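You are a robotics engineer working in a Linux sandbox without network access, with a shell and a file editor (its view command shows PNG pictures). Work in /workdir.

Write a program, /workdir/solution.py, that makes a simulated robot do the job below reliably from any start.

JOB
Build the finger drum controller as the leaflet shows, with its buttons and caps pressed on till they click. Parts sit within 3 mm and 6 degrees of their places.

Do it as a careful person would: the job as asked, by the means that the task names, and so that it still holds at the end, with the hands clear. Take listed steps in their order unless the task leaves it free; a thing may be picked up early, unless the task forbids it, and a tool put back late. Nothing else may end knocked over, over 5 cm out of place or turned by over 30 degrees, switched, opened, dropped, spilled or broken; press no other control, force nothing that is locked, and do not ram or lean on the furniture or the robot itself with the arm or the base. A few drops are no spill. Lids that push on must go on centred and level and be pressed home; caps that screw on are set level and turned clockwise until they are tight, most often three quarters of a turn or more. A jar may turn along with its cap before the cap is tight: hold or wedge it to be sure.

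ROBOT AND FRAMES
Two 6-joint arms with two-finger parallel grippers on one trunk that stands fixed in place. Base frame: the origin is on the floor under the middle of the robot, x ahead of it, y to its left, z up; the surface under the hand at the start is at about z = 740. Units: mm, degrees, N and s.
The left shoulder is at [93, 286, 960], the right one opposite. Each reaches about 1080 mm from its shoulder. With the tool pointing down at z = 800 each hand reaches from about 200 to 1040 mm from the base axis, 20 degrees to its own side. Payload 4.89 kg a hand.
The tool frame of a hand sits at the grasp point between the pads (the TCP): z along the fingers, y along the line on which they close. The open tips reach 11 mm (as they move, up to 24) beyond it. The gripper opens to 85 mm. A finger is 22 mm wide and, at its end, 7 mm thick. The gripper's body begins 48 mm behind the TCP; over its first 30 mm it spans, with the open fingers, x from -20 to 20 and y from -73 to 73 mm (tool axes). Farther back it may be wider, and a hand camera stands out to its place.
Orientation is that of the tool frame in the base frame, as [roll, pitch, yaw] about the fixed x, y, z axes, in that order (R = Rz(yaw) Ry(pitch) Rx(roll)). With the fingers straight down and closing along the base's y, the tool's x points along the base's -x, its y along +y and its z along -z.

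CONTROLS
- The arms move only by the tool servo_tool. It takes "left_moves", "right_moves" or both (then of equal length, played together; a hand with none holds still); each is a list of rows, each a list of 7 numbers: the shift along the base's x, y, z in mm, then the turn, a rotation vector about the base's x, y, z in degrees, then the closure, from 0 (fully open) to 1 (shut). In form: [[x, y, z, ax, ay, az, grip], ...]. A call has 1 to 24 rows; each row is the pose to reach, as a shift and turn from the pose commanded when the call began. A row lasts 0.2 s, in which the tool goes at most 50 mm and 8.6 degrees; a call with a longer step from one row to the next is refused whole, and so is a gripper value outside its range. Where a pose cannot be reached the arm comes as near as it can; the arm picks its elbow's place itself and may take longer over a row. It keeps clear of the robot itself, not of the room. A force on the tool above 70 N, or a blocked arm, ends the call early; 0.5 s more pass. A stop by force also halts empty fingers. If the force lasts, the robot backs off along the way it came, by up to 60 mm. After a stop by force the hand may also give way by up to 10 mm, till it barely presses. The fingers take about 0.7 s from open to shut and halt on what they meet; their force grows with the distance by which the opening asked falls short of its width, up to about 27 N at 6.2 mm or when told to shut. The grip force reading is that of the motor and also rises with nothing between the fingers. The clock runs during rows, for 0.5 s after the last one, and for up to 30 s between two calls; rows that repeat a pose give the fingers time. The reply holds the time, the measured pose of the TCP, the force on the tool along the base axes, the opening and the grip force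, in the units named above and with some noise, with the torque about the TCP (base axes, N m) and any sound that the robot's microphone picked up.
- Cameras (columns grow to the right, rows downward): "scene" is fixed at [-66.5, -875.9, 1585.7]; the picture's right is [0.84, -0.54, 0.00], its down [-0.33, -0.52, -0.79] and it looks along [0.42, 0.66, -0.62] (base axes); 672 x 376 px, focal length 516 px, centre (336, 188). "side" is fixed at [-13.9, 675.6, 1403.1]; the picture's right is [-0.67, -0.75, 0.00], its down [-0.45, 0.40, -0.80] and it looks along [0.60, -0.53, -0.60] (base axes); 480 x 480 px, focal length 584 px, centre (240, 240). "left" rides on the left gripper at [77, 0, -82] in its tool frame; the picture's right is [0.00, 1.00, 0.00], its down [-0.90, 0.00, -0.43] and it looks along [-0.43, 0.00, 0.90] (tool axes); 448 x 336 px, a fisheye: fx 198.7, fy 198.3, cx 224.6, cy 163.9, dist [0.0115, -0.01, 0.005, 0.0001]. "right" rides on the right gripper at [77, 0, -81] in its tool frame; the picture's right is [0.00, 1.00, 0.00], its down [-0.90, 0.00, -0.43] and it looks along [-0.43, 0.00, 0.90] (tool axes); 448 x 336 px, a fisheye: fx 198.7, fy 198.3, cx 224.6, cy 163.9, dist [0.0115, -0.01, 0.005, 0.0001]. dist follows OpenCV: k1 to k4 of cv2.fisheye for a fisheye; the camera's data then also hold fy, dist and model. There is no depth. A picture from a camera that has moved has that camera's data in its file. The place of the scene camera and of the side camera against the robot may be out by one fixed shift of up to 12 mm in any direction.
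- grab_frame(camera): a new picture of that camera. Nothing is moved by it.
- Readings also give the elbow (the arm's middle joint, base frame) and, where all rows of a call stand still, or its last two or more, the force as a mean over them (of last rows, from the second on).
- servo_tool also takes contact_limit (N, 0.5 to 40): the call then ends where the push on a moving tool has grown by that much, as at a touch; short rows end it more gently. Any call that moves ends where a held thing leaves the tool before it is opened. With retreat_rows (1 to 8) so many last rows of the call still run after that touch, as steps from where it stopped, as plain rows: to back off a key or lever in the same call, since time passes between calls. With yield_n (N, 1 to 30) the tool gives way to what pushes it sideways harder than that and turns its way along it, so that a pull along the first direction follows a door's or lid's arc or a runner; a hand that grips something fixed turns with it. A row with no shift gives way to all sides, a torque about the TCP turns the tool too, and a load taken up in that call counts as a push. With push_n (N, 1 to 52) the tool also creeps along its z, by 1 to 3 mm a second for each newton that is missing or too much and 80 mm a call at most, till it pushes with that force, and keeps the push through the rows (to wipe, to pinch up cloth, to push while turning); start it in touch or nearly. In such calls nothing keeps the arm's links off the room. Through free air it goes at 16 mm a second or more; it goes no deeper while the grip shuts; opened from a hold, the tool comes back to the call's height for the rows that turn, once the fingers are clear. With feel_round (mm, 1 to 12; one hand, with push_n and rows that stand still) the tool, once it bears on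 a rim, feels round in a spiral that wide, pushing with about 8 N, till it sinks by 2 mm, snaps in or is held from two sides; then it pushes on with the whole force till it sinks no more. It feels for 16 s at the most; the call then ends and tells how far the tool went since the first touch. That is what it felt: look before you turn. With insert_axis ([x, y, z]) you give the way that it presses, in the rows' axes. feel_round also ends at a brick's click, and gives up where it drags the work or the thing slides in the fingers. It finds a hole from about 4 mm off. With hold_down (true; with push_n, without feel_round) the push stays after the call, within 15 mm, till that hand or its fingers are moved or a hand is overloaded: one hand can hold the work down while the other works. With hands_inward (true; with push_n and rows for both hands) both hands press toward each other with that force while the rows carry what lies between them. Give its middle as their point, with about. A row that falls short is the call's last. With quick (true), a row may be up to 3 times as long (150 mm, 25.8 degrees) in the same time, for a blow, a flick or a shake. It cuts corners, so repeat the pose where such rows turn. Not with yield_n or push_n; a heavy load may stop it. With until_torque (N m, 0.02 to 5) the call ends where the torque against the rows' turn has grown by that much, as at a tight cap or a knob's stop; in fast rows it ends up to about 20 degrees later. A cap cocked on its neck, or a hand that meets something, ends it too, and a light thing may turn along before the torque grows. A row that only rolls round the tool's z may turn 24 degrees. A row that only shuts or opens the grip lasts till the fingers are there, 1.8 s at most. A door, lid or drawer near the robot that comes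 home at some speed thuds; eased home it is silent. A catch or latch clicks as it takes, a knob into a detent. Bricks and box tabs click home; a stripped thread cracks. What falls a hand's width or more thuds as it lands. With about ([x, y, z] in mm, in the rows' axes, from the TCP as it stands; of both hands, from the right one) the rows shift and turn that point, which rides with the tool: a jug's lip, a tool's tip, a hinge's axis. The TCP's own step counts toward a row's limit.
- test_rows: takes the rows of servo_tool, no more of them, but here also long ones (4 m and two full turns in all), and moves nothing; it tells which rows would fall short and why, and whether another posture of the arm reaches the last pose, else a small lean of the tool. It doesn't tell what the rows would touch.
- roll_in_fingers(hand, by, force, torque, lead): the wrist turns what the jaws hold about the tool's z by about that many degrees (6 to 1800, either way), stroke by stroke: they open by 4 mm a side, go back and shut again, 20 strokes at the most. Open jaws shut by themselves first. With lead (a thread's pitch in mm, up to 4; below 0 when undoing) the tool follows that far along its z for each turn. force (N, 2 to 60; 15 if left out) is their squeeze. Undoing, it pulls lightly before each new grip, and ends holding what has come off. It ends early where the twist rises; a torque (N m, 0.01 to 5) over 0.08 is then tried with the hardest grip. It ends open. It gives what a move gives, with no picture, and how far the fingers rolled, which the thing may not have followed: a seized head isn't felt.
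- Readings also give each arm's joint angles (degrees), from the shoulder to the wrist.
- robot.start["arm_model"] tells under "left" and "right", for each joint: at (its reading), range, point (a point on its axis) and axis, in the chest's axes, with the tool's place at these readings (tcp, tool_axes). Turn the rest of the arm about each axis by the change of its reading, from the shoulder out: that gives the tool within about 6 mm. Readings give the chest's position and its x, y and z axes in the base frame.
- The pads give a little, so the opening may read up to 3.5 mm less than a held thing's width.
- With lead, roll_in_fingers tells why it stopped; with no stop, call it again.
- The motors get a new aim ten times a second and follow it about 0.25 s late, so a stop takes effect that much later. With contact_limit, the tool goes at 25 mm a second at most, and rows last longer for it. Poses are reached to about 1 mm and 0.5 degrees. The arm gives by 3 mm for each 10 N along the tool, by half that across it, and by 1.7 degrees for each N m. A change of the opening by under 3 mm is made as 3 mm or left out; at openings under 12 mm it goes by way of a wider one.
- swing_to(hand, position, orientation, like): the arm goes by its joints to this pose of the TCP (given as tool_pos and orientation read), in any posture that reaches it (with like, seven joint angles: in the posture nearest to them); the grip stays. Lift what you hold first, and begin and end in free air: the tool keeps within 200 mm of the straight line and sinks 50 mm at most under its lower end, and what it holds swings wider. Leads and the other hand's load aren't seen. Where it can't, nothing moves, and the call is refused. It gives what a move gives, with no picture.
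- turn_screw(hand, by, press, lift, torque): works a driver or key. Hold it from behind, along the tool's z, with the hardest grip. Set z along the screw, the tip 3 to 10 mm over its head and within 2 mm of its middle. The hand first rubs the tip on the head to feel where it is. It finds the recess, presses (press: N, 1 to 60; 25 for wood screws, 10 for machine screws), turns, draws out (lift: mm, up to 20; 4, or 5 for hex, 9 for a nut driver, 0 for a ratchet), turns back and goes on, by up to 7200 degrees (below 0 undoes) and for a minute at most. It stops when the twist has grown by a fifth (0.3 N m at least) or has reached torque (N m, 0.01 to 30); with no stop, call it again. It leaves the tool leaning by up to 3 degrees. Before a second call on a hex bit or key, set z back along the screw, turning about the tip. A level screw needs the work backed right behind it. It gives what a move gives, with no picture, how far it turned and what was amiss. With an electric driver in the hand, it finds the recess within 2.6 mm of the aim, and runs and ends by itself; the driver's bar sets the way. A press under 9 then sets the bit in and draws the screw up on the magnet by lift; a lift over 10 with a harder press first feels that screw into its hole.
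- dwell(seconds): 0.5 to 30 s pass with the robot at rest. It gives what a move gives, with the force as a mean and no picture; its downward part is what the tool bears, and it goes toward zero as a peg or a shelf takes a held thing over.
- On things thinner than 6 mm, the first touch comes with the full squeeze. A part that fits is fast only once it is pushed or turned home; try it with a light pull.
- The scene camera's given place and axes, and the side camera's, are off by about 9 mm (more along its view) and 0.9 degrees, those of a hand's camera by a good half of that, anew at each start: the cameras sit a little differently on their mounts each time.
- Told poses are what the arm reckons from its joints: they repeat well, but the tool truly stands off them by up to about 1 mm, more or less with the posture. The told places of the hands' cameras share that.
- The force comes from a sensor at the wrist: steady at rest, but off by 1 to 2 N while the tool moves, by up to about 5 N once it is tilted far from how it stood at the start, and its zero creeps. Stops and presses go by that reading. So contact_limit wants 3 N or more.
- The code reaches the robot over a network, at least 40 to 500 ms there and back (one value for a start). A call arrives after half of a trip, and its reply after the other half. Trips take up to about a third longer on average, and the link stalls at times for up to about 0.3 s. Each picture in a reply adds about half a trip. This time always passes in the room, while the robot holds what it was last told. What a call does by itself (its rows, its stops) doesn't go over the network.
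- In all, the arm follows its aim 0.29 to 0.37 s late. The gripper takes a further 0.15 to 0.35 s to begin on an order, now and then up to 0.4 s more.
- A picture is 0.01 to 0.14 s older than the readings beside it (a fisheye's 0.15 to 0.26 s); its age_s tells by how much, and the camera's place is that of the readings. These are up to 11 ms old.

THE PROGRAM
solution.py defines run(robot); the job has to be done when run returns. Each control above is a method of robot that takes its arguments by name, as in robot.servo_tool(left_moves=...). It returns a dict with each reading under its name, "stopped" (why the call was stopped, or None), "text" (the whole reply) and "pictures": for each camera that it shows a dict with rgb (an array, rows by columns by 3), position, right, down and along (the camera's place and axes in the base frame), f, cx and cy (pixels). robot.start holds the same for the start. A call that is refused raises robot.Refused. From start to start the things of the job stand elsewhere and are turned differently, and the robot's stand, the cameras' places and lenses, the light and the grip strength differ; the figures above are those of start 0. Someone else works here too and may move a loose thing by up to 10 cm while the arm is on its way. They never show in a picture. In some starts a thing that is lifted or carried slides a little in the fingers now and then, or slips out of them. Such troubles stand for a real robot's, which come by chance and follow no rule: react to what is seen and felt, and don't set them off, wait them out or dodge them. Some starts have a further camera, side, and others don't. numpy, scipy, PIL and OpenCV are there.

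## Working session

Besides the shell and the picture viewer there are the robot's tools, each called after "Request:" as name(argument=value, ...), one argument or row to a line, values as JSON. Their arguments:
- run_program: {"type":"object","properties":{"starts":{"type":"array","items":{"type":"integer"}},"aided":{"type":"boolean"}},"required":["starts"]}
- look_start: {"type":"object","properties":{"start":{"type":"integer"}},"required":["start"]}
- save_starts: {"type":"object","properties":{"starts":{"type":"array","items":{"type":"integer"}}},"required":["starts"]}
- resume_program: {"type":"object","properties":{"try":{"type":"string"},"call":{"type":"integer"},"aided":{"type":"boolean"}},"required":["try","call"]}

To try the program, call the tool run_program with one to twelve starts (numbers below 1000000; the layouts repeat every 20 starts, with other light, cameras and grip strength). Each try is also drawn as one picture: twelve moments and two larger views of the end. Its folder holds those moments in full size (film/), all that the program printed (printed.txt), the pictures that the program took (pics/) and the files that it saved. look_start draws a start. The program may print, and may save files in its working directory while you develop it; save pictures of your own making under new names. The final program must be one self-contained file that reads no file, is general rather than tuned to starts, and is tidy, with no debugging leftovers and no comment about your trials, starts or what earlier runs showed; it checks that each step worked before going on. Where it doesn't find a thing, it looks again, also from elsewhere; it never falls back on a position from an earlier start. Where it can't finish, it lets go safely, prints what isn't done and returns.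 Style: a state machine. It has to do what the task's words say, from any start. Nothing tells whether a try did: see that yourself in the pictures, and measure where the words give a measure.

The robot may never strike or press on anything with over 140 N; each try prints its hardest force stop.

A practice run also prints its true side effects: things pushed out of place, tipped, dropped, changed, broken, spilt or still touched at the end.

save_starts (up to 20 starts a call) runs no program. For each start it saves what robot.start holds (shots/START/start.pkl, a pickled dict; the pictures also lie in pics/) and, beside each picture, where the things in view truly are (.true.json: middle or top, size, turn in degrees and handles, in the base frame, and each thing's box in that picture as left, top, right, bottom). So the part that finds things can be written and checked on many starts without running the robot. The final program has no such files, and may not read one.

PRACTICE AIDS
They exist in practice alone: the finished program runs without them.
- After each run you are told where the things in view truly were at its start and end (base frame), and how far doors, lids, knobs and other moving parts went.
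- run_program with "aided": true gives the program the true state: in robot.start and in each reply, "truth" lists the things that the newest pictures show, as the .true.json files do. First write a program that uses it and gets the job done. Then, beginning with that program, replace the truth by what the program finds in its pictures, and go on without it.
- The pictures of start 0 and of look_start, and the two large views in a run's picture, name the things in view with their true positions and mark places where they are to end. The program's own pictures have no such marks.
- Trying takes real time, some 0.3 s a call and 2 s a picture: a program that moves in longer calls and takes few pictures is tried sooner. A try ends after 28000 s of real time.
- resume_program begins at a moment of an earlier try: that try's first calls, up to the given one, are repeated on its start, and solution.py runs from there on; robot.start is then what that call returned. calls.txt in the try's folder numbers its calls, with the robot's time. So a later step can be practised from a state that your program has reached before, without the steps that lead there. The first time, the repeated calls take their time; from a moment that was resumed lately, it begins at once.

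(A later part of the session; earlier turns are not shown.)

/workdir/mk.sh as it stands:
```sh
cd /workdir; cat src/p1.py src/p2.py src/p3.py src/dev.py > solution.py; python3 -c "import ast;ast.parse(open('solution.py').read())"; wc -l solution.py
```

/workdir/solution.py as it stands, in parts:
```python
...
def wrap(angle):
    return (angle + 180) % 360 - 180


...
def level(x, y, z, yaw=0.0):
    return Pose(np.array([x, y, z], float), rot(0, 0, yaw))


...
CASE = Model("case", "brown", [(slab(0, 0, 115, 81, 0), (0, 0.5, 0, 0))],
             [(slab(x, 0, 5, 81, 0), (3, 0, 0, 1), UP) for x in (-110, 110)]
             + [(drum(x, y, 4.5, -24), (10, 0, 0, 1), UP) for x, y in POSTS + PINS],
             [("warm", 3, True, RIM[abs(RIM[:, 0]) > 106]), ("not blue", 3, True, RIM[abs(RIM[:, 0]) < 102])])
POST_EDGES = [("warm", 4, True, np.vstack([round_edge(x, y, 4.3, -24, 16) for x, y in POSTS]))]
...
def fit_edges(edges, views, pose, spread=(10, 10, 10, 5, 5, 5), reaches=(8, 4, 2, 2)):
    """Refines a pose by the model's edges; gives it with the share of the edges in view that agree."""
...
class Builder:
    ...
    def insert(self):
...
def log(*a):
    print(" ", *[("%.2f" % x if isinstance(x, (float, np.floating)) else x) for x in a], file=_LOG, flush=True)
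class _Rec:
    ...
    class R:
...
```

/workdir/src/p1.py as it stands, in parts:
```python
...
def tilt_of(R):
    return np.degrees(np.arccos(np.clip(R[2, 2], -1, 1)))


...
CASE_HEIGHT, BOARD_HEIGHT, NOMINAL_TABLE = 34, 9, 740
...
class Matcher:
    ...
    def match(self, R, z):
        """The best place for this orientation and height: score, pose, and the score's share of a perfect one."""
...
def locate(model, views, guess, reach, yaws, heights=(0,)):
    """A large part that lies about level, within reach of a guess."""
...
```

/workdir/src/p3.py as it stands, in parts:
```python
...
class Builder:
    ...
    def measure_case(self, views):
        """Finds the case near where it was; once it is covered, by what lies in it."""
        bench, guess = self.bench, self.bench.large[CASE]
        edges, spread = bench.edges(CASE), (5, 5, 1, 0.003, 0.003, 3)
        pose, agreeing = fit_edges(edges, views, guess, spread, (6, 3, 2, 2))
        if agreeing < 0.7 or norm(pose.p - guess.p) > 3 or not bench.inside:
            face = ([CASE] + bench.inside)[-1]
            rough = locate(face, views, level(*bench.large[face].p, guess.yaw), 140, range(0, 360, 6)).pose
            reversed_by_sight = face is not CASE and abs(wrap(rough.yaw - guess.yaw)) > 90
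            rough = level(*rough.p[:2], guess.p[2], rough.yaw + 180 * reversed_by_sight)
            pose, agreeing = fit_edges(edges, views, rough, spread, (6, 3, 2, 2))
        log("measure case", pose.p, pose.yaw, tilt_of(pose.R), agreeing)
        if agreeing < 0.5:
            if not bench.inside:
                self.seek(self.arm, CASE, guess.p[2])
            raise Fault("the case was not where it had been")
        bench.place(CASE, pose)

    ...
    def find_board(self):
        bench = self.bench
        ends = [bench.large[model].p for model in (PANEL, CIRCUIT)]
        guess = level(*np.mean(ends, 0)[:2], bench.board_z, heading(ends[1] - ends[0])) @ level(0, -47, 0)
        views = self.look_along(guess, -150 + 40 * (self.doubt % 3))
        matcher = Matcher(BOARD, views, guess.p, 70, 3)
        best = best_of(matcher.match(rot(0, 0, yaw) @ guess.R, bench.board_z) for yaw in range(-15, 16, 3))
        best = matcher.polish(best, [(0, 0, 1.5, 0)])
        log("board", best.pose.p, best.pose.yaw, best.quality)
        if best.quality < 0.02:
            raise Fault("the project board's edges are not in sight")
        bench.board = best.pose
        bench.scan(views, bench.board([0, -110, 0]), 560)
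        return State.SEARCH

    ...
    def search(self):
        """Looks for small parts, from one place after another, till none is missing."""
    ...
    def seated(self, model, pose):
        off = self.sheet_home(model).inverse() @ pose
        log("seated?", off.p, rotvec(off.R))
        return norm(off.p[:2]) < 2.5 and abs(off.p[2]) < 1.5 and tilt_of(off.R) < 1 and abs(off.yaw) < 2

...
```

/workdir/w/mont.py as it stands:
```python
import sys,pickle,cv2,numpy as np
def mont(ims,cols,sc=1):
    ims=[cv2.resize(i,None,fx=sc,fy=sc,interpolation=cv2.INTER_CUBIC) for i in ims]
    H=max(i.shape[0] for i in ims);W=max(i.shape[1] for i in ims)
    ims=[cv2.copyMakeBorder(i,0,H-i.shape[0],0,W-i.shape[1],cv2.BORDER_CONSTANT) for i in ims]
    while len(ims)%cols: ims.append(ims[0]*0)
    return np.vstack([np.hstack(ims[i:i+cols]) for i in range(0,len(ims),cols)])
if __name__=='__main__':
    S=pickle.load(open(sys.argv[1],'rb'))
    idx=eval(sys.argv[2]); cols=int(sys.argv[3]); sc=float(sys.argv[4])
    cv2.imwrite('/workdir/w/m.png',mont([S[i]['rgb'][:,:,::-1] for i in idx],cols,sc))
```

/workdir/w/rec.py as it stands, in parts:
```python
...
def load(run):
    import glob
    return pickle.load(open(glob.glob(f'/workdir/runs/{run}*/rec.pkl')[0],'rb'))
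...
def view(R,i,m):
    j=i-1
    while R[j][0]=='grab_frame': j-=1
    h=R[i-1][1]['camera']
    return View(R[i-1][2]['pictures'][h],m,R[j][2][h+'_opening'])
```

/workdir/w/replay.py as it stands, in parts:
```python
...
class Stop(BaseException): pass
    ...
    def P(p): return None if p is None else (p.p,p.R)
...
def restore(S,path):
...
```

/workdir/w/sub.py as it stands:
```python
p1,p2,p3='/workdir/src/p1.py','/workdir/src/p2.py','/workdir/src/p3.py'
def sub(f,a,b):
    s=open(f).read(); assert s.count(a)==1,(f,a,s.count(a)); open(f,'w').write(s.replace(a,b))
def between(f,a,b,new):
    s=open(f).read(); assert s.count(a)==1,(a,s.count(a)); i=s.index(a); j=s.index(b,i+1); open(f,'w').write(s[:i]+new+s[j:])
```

```bash
cd /workdir && cat > w/evcase.py <<'EOF'
import sys,re,glob,os; sys.path.insert(0,'/workdir'); sys.path.insert(0,'/workdir/w')
import solution as S
from solution import *
from replay import restore
import rec
from multiprocessing import Pool
def one(d):
    run=os.path.basename(d); st,R=rec.load(run); L=open(d+'/log.txt').read(); ST=__import__('pickle').load(open(d+'/states.pkl','rb'))
    marks=[(m.group(1),int(m.group(2)),m.start()) for m in re.finditer(r'== (\w+) #(\d+)',L)]
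    b=restore(S,(run,sorted(ST)[-1])); S._LOG=open(os.devnull,'w'); z0=b.bench.board_z+34
    allm=np.array([[*map(float,c.group(1).split()),float(c.group(2))] for c in re.finditer(r'measure case \[(.*?)\] (\S+)',L)])
    allm[:,3]=allm[0,3]+wrap(allm[:,3]-allm[0,3]); ref=np.median(allm,0); out=[]; rng=np.random.default_rng(0); seen_panel=False
    for (s,n,a),(_,n2,a2) in zip(marks,marks[1:]):
        if 'measure case' not in L[a:a2]: continue
        idx=[i for i in range(n+1,n2+1) if R[i-1][0]=='grab_frame']; idx=idx[2:4] if s=='TAKE_SHEET' else idx[:3]
        views=[rec.view(R,i,getattr(b,R[i-1][1]['camera']).mount) for i in idx]
        empty=s=='FIND_CASE' or s=='TAKE_SHEET' and 'measure circuit' in L[a:a2]
        edges=CASE.edges+POST_EDGES*empty
        for k in range(6):
            g=level(*(ref[:2]+rng.normal(0,1.5,2)),z0,ref[3]+rng.normal(0,.5)); row=[]
            for name,f in VAR.items():
                p,ag=f(edges,views,g); row.append([*(p.p[:2]-ref[:2]),p.p[2]-z0,wrap(p.yaw-ref[3]),ag])
            out.append((run[-3:],s,n,row))
    return out
def two(e,v,g):
    p,_=fit_edges(e,v,g,(5,5,.003,.003,.003,3),(6,3,2)); return fit_edges(e,v,p,(1,1,.1,.003,.003,1),(2,2))
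VAR={'now':lambda e,v,g:fit_edges(e,v,g,(5,5,1,.003,.003,3),(6,3,2,2)),
     'pin':lambda e,v,g:fit_edges(e,v,g,(5,5,.003,.003,.003,3),(6,3,2,2)),
     'pin4':lambda e,v,g:fit_edges(e,v,g,(5,5,.003,.003,.003,3),(4,3,2,2)),
     'two':two}
if __name__=='__main__':
    with Pool(2) as P: O=[x for o in P.map(one,sorted(glob.glob('runs/02[56]_*'))) for x in o]
    A=np.array([o[3] for o in O]); print(A.shape)
    for j,name in enumerate(VAR):
        a=A[:,j]; e=norm(a[:,:2],axis=1); bad=(e>2.2)|(abs(a[:,2])>2)
        print(name,'bad',bad.sum(),'rms xy',np.sqrt((e[~bad]**2).mean()).round(2),'z',a[~bad,2].mean().round(2),a[~bad,2].std().round(2),'agree good',np.percentile(a[~bad,4],[0,2,10,50]).round(2),'agree bad',np.percentile(a[bad,4],[0,50,100]).round(2) if bad.any() else '')
        print('    ',Counter((o[0],o[1][:7],o[2]) for o,x in zip(O,bad) if x).most_common(12))
EOF
time python3 w/evcase.py; grep "measure case\|  case" runs/025_start202/log.txt | cut -c1-100
```

```text
(720, 4, 5)
now bad 36 rms xy 0.6 z 0.3 0.4 agree good [0.69 0.72 0.77 0.86] agree bad [0.66 0.84 0.9 ]
     [(('202', 'TAKE_SH', 50), 6), (('216', 'CHECK_S', 150), 5), (('212', 'CHECK_S', 79), 4), (('216', 'CHECK_S', 81), 4), (('210', 'CHECK_S', 81), 3), (('215', 'CHECK_S', 79), 3), (('202', 'CHECK_S', 96), 2), (('204', 'CHECK_S', 75), 2), (('211', 'CHECK_S', 79), 2), (('201', 'TAKE_SH', 50), 1), (('204', 'TAKE_SH', 50), 1), (('211', 'TAKE_SH', 100), 1)]
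pin bad 5 rms xy 0.64 z 0.0 0.0 agree good [0.54 0.63 0.74 0.85] agree bad [0.66 0.76 0.76]
     [(('202', 'TAKE_SH', 50), 4), (('212', 'TAKE_SH', 190), 1)]
pin4 bad 8 rms xy 0.65 z 0.0 0.0 agree good [0.52 0.61 0.74 0.85] agree bad [0.54 0.71 0.81]
     [(('202', 'TAKE_SH', 50), 3), (('208', 'TAKE_SH', 147), 1), (('212', 'FIND_CA', 50), 1), (('212', 'CHECK_S', 186), 1), (('212', 'TAKE_SH', 190), 1), (('215', 'TAKE_SH', 83), 1)]
two bad 5 rms xy 0.62 z 0.18 0.25 agree good [0.54 0.71 0.77 0.86] agree bad [0.66 0.76 0.76]
     [(('202', 'TAKE_SH', 50), 4), (('212', 'TAKE_SH', 190), 1)]
  measure case [664.85  17.8  782.28] 85.45 0.00 0.76
     case [-0.13  0.4  -0.  ] 0.08 0.84
     case [-0.16 -0.38 -0.  ] -0.02 0.91
     case [ 0.09  0.25 -0.  ] 0.29 0.82
     case [-0.24 -0.4  -0.01] -0.13 0.88
     case [ 0.1   0.28 -0.01] 0.07 0.81
     case [-0.87 -0.34 -0.01] 0.18 0.81
     case [-2.26  1.26 -0.  ] 0.26 0.74
     case [-0.4 -0.2 -0. ] -0.02 0.93
  measure case [661.26  18.27 782.23] 86.12 0.00 0.71
  measure case [661.36  18.05 783.08] 85.95 0.00 0.79
     case [0.35 0.61 0.  ] 0.11 0.90
     case [-0.53  0.26 -0.  ] -0.17 0.88
  measure case [661.11  18.4  782.86] 85.79 0.00 0.79
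  measure case [659.78  19.79 782.21] 86.44 0.00 0.72
real	2m52.937s
user	4m43.873s
sys	0m2.100s
```

```bash
cd /workdir && awk '/== TAKE_SHEET/{f=1} /== INSPECT/{exit} f' runs/025_start202/log.txt | cut -c1-150 | head -48; grep -h -A3 "TOUCH" runs/02[56]_*/log.txt | grep "seated" | awk '{gsub(/[\[\]]/," "); print int($4+0.5)}' | sort -n | uniq -c | tr '\n' ' '
```

```text
  == TAKE_SHEET #50 cpu 60
  measure circuit board [ 642.68 -237.15  750.12] -89.98 0.44 0.98
  seated? [249.     1.25 -10.08] [0.42 0.13 4.82]
  measure case [664.85  17.8  782.28] 85.45 0.00 0.76
  before grasp [ 642.59 -237.37  750.11] -89.90 0.99
  hold [  3.11 -22.17  26.24] 14.10
  == SEAT_SHEET #64 cpu 66
  in hand [-0.62  0.05  0.37] [-0.11 -0.65 -0.27] 0.91
  in hand [-0.35 -0.03 -0.3 ] [-0.05 -0.36 -0.04] 0.97
  in hand [0.05 0.02 0.02] [-0.04  0.13 -0.03] 0.86
     case [-0.13  0.4  -0.  ] 0.08 0.84
     #73 [642.7, 22.6, 791.6] [2.6, 1.0, -2.5] 14.10 TOUCH
  in hand [1.22 0.02 0.13] [-0.16  1.22 -0.31] 0.73
     case [-0.16 -0.38 -0.  ] -0.02 0.91
  seated? [-0.11 -1.25  5.88] [ 1.44 -0.06 -0.37]
     #75 [643.3, 23.4, 785.9] [-0.4, -0.3, 0.7] 14.10 the right tool went since the first touch: [0.6, 0.7, -0.2] stopped in row 8 (right hand): it sa
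  in hand [-0.13  0.02  0.08] [0.2  0.46 0.07] 0.73
     case [ 0.09  0.25 -0.  ] 0.29 0.82
  seated? [ 0.84 -2.02  0.29] [ 1.76  0.04 -0.51]
  in hand [-1.38 -0.08 -0.19] [ 0.14 -1.33  0.25] 0.97
  in hand [0.17 0.01 0.02] [-0.04  0.15 -0.06] 0.83
     case [-0.24 -0.4  -0.01] -0.13 0.88
     #83 [642.2, 22.6, 786.4] [0.8, -1.1, 0.6] 14.10 TOUCH
  in hand [1.2  0.09 0.2 ] [-0.22  1.38 -0.29] 0.68
     case [ 0.1   0.28 -0.01] 0.07 0.81
  seated? [-0.12 -1.21  0.56] [ 1.67  0.18 -0.51]
     #85 [641.1, 23.3, 785.4] [9.4, -7.6, 5.3] 14.40 the right tool went since the first touch: [-1.3, 0.7, -0.7]
  in hand [-0.45 -0.24 -0.13] [ 1.01  0.76 -0.97] 0.74
     case [-0.87 -0.34 -0.01] 0.18 0.81
  seated? [ 0.78 -0.86  0.11] [ 1.48  0.07 -0.46]
  in hand [-1.08  0.14  0.06] [ 0.08 -1.36  0.86] 0.97
  in hand [0.05 0.07 0.04] [0.05 0.02 0.12] 0.97
     case [-2.26  1.26 -0.  ] 0.26 0.74
     #93 [638.6, 23.5, 785.7] [0.6, -0.1, 0.1] 14.10 TOUCH
  in hand [0.96 0.11 0.17] [-0.24  0.93 -0.14] 0.74
     case [-0.4 -0.2 -0. ] -0.02 0.93
  seated? [ 0.2  -0.89  0.98] [ 0.86  0.12 -0.34]
  seated? [ 0.2  -0.89  0.98] [ 0.86  0.12 -0.34]
  == CHECK_SHEET #96 cpu 67
  measure case [661.26  18.27 782.23] 86.12 0.00 0.71
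  measure circuit board [660.88  18.26 759.66] 86.13 0.21 0.75
  seated? [-0.04  0.38 -0.28] [ 0.01 -0.21  0.01]
  == TAKE_SHEET #100 cpu 68
  measure top panel [638.   290.01 759.89] -90.07 0.31 1.00
  seated? [269.54  41.61 -20.35] [   0.13   -0.46 -176.19]
  measure case [661.36  18.05 783.08] 85.95 0.00 0.79
  before grasp [638.15 289.73 759.72] -90.13 1.00
  hold [ 0.16 25.24 25.7 ] 8.10
      1 -9      20 0       2 1       7 2       3 3       4 4       2 5       1 6       2 13       4 14       3 18       4 24 
```

```bash
cd /workdir/w && cat > e.py <<'EOF'
from sub import *
between(p3,"        edges, spread = bench.edges(CASE), (5, 5, 1,","        log(\"measure case\"",'''
        def fit(pose):  # it stands on the project board, which gives its height
            pose, edges = level(*pose.p[:2], bench.board_z + CASE_HEIGHT, pose.yaw), bench.edges(CASE)
            pose, _ = fit_edges(edges, views, pose, (5, 5, 0.003, 0.003, 0.003, 3), (6, 3, 2))
            return fit_edges(edges, views, pose, (1, 1, 0.1, 0.003, 0.003, 1), (2, 2))

        pose, agreeing = fit(guess)
        if agreeing < 0.7 or norm(pose.p - guess.p) > 3 or not bench.inside:
            face = ([CASE] + bench.inside)[-1]
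            rough = locate(face, views, level(*bench.large[face].p, guess.yaw), 140, range(0, 360, 6)).pose
            reversed_by_sight = face is not CASE and abs(wrap(rough.yaw - guess.yaw)) > 90
            pose, agreeing = fit(rough @ level(0, 0, 0, 180 * reversed_by_sight))
''')
sub(p3,"tilt_of(off.R) < 1 and abs(off.yaw) < 2","tilt_of(off.R) < 2 and abs(off.yaw) < 2")
EOF
python3 e.py && cd .. && sh mk.sh && sed -n '/def measure_case/,/def measure_sheet/p' src/p3.py; for r in 216 218 219; do echo "## $r"; grep -B5 -A9 "no longer where" runs/026_start$r/log.txt | grep -v "button" | cut -c1-110;  grep "found enc" runs/026_start$r/log.txt | head -6; done
```

```text
1877 solution.py
    def measure_case(self, views):
        """Finds the case near where it was; once it is covered, by what lies in it."""
        bench, guess = self.bench, self.bench.large[CASE]

        def fit(pose):  # it stands on the project board, which gives its height
            pose, edges = level(*pose.p[:2], bench.board_z + CASE_HEIGHT, pose.yaw), bench.edges(CASE)
            pose, _ = fit_edges(edges, views, pose, (5, 5, 0.003, 0.003, 0.003, 3), (6, 3, 2))
            return fit_edges(edges, views, pose, (1, 1, 0.1, 0.003, 0.003, 1), (2, 2))

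        pose, agreeing = fit(guess)
        if agreeing < 0.7 or norm(pose.p - guess.p) > 3 or not bench.inside:
            face = ([CASE] + bench.inside)[-1]
            rough = locate(face, views, level(*bench.large[face].p, guess.yaw), 140, range(0, 360, 6)).pose
            reversed_by_sight = face is not CASE and abs(wrap(rough.yaw - guess.yaw)) > 90
            pose, agreeing = fit(rough @ level(0, 0, 0, 180 * reversed_by_sight))
        log("measure case", pose.p, pose.yaw, tilt_of(pose.R), agreeing)
        if agreeing < 0.5:
            if not bench.inside:
                self.seek(self.arm, CASE, guess.p[2])
            raise Fault("the case was not where it had been")
        bench.place(CASE, pose)

    def measure_sheet(self, model, views):
## 216
  felt 2.30 [-3.63  1.88  2.3 ]
  == PRESS #356 cpu 161
     #359 [596.4, 70.6, 817.3] [-1.1, 0.5, 2.4] 0.00 heard: snap TOUCH
  pressed 12 0.62 1
  == INSPECT #361 cpu 161
  !!!! Fault('the encoder cap is no longer where it was')
  == RECOVER #370 cpu 162
  == SEARCH #372 cpu 162
     found encoder cap [534.  88. 757.] 0.00 0.56 3
  search 
   fader cap [ 415. -226.  746.] 0 
   encoder cap [456. -72. 757.] 0 
   encoder cap [ 452. -158.  757.] 0 
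   encoder cap [ 388. -149.  748.] 0 
   encoder cap [534.  88. 757.] 0
     found encoder cap [456. -72. 757.] 0.00 0.49 4
     found encoder cap [473.  34. 757.] 0.00 0.53 3
     found encoder cap [ 452. -158.  757.] 0.00 0.39 3
     found encoder cap [ 388. -149.  748.] 0.00 0.57 3
     found encoder cap [534.  88. 757.] 0.00 0.56 3
     found encoder cap [533.  88. 757.] 0.00 0.48 2
## 218
  == PRESS #300 cpu 115
     #303 [853.1, 46.8, 823.7] [-0.7, 0.8, -0.4] 0.00 heard: snap TOUCH
  pressed 12 0.18 1
  == INSPECT #305 cpu 115
     found encoder cap [ 548. -122.  748.] 0.00 0.50 2
  !!!! Fault('the encoder cap is no longer where it was')
  == RECOVER #315 cpu 118
  == INSPECT #317 cpu 118
     found encoder cap [ 549. -122.  748.] 0.00 0.57 2
     found encoder cap [ 549. -122.  748.] 0.00 0.53 4
  refine 0.58 0.62 0.00 [-0.03 -0.24 -1.2 ]
  inspect encoder cap [ 549.36 -121.79  747.8 ] 0.00 12.00
  == TAKE_PART #326 cpu 124
  take 19 33 9.97 [-0.78 -0.07  0.  ] 0.65
  hold [ 0.09 -0.07 18.  ] 18.80
     found encoder cap [526. -22. 748.] 0.00 0.53 4
     found encoder cap [ 522. -180.  748.] 0.00 0.51 4
     found encoder cap [ 680. -387.  749.] 90.00 0.44 2
     found encoder cap [694. -28. 757.] 0.00 0.41 3
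     found encoder cap [694. -27. 757.] 0.00 0.47 2
     found encoder cap [526. -21. 748.] 0.00 0.55 2
## 219
  felt 2.58 [-4.2  -1.21  2.58]
  == PRESS #243 cpu 111
     #246 [689.0, 50.9, 818.1] [0.0, 0.5, 1.4] 0.00 TOUCH
  pressed 12 0.38 1
  == INSPECT #248 cpu 111
  !!!! Fault('the encoder cap is no longer where it was')
  == RECOVER #257 cpu 122
  == INSPECT #259 cpu 122
     found encoder cap [572.  10. 757.] 0.00 0.49 2
     found encoder cap [619.  38. 757.] 0.00 0.50 2
     found encoder cap [572.  10. 757.] 0.00 0.50 4
     found encoder cap [619.  38. 757.] 0.00 0.47 4
  refine 0.53 0.53 0.00 [0. 0. 0.]
  inspect encoder cap [619.24  37.85 757.2 ] 0.00 0.00
  == TAKE_PART #268 cpu 127
     found encoder cap [571.  10. 757.] 0.00 0.46 4
     found encoder cap [665. 169. 758.] 90.00 0.16 1
     found encoder cap [ 514. -175.  749.] 90.00 0.42 3
     found encoder cap [ 474. -167.  748.] 0.00 0.60 3
     found encoder cap [618.  37. 757.] 0.00 0.44 3
     found encoder cap [572.  10. 757.] 0.00 0.49 2
```

```bash
cd /workdir && grep -h "lowered" runs/02[56]_*/log.txt | awk '{k=$4; n[k]++; if($2>k-5)f[k]++} END{for(k in n)print "entry",k,"n",n[k],"felt",f[k]}'; grep -h "  felt" runs/02[56]_*/log.txt | awk '{gsub(/[\[\]]/," "); printf "%.1f/%.1f ", $2, sqrt($3*$3+$4*$4)}'; echo; grep -B6 "felt 2.58" runs/026_start219/log.txt | cut -c1-330; python3 - <<'EOF'
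import glob,re,collections
lo=collections.defaultdict(list)
for f in glob.glob('/workdir/runs/02[56]_*/log.txt'):
    for l in open(f):
        m=re.match(r'\s+(check \w+ \w+|measure \w+|take|align panel|in hand|before grasp|seek \w+|board|calibrate)',l)
        if m and re.search(r' [\d.]+$',l.rstrip()): lo[m.group(1)].append(float(l.split()[-1]))
        if 'align panel' in l: lo['panel agree'].append(float(l.split(' part')[0].split()[-1]))
for k,v in lo.items(): v.sort(); print(k,len(v),v[:4],v[len(v)//2])
EOF
```

```text
entry 14.70 n 120 felt 40
entry 10.80 n 81 felt 21
entry 9 n 20 felt 2
1.9/1.3 2.9/1.8 2.6/2.5 1.9/2.3 2.5/0.5 2.4/3.3 0.6/0.6 0.8/0.4 1.0/2.9 -0.2/1.4 0.1/1.6 -0.3/0.8 3.8/2.9 2.0/4.0 -0.9/1.9 -1.2/1.8 -1.0/2.0 0.4/2.1 -0.2/1.7 -0.6/1.7 -0.4/1.2 1.6/2.1 -0.2/0.2 1.5/0.7 2.1/1.8 1.2/0.6 2.0/1.6 1.9/2.4 1.5/1.8 1.5/2.2 1.2/2.2 -0.9/0.8 2.3/2.4 1.0/0.4 -1.2/0.6 2.5/1.7 1.6/2.3 1.8/2.5 -1.6/1.0 -0.6/0.0 0.7/1.6 0.9/0.4 1.4/1.6 1.5/1.9 2.4/2.1 1.9/2.1 2.3/4.1 0.4/2.3 0.2/0.5 1.5/2.7 1.9/1.9 1.9/2.5 2.6/2.6 1.7/2.1 0.8/0.6 6.0/0.9 5.4/3.5 -0.2/2.6 3.7/3.7 0.5/0.4 1.1/0.2 2.6/4.4 -2.9/1.7 
  hold [ 0.05  0.03 23.1 ] 28.30
  == INSERT #235 cpu 110
  align panel [ 0.13  0.01 -0.25] 0.08 0.99 part [ 3.03  0.44 -0.01] 0.47
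     #240 [691.6, 51.1, 820.6] [-0.5, 0.4, 0.4] 28.30 TOUCH
  lowered 17.58 2.50 14.70
     #241 [687.6, 49.7, 805.6] [-0.1, 1.1, 1.5] 28.30 the left tool went since the first touch: [-3.9, -1.8, -14.9] heard: snap stopped in row 8 (left hand): it sank and bears again, or is held from two sides; the commanded pose is now the measured one
  felt 2.58 [-4.2  -1.21  2.58]
seek top 20 [0.61, 0.66, 0.68, 0.69] 0.78
seek case 25 [0.0, 0.01, 0.02, 0.03] 0.58
seek circuit 20 [0.66, 0.66, 0.66, 0.66] 0.69
calibrate 40 [0.93, 0.94, 0.94, 0.94] 0.98
board 20 [0.03, 0.03, 0.03, 0.04] 0.05
measure case 120 [0.66, 0.68, 0.7, 0.71] 0.86
measure circuit 50 [0.57, 0.58, 0.64, 0.66] 0.96
before grasp 50 [0.75, 0.86, 0.95, 0.95] 1.0
in hand 243 [0.57, 0.66, 0.67, 0.67] 0.93
measure top 42 [0.99, 1.0, 1.0, 1.0] 1.0
take 256 [0.42, 0.49, 0.49, 0.49] 0.68
align panel 221 [0.16, 0.16, 0.16, 0.21] 0.44
panel agree 221 [0.9, 0.93, 0.94, 0.94] 1.0
check red button 40 [0.67, 0.71, 0.71, 0.72] 0.77
check yellow button 40 [0.73, 0.75, 0.75, 0.75] 0.79
check blue button 40 [0.61, 0.65, 0.65, 0.66] 0.79
check encoder cap 80 [0.26, 0.27, 0.28, 0.29] 0.49
check fader cap 20 [0.53, 0.54, 0.57, 0.58] 0.61
```

```bash
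cd /workdir && grep -h "^  board " runs/0[12]*/log.txt | awk '{print $NF}' | sort -n | uniq -c | tr '\n' ' '; echo; grep -h "measure circuit" runs/0[12]*/log.txt | awk '{print $NF}' | sort -n | head -12 | tr '\n' ' '; echo; grep "seek case" runs/02[56]*/log.txt | awk '$NF<0.45' | cut -c1-120; grep -h "check encoder" runs/019*/log.txt runs/02*/log.txt | awk '{print $NF}' | sort -n | head -8 | tr '\n' ' '
```

```text
      8 0.03      12 0.04      11 0.05      15 0.06      10 0.07       4 0.08       1 0.10 
0.55 0.57 0.57 0.58 0.63 0.63 0.64 0.65 0.66 0.66 0.67 0.67 
runs/025_start203/log.txt:  seek case [917.19  32.6  791.  ] 64.80 0.01
runs/025_start207/log.txt:  seek case [794.49 -10.55 790.  ] 180.00 0.42
runs/025_start208/log.txt:  seek case [ 399.26 -454.64  759.  ] 84.00 0.00
runs/025_start209/log.txt:  seek case [ 432.31 -464.54  790.  ] 91.20 0.02
runs/026_start216/log.txt:  seek case [630.03  62.18 798.  ] -90.00 0.43
runs/026_start217/log.txt:  seek case [ 442.79 -476.62  782.  ] -87.00 0.03
runs/026_start218/log.txt:  seek case [783.34   2.49 781.  ] -90.00 0.31
0.21 0.25 0.25 0.26 0.26 0.27 0.28 0.28 
```

```bash
cd /workdir && sed -i 's/if best.quality < 0.02:/if best.quality < 0.015:/' src/p3.py && rm -rf src_027 && cp -r src src_027 && sed -i 's/^_DROP_SHEET, _DROP_PART = .*/_DROP_SHEET, _DROP_PART = 0.15, 0.22/' src/dev.py && sh mk.sh
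```

```text
1877 solution.py
```

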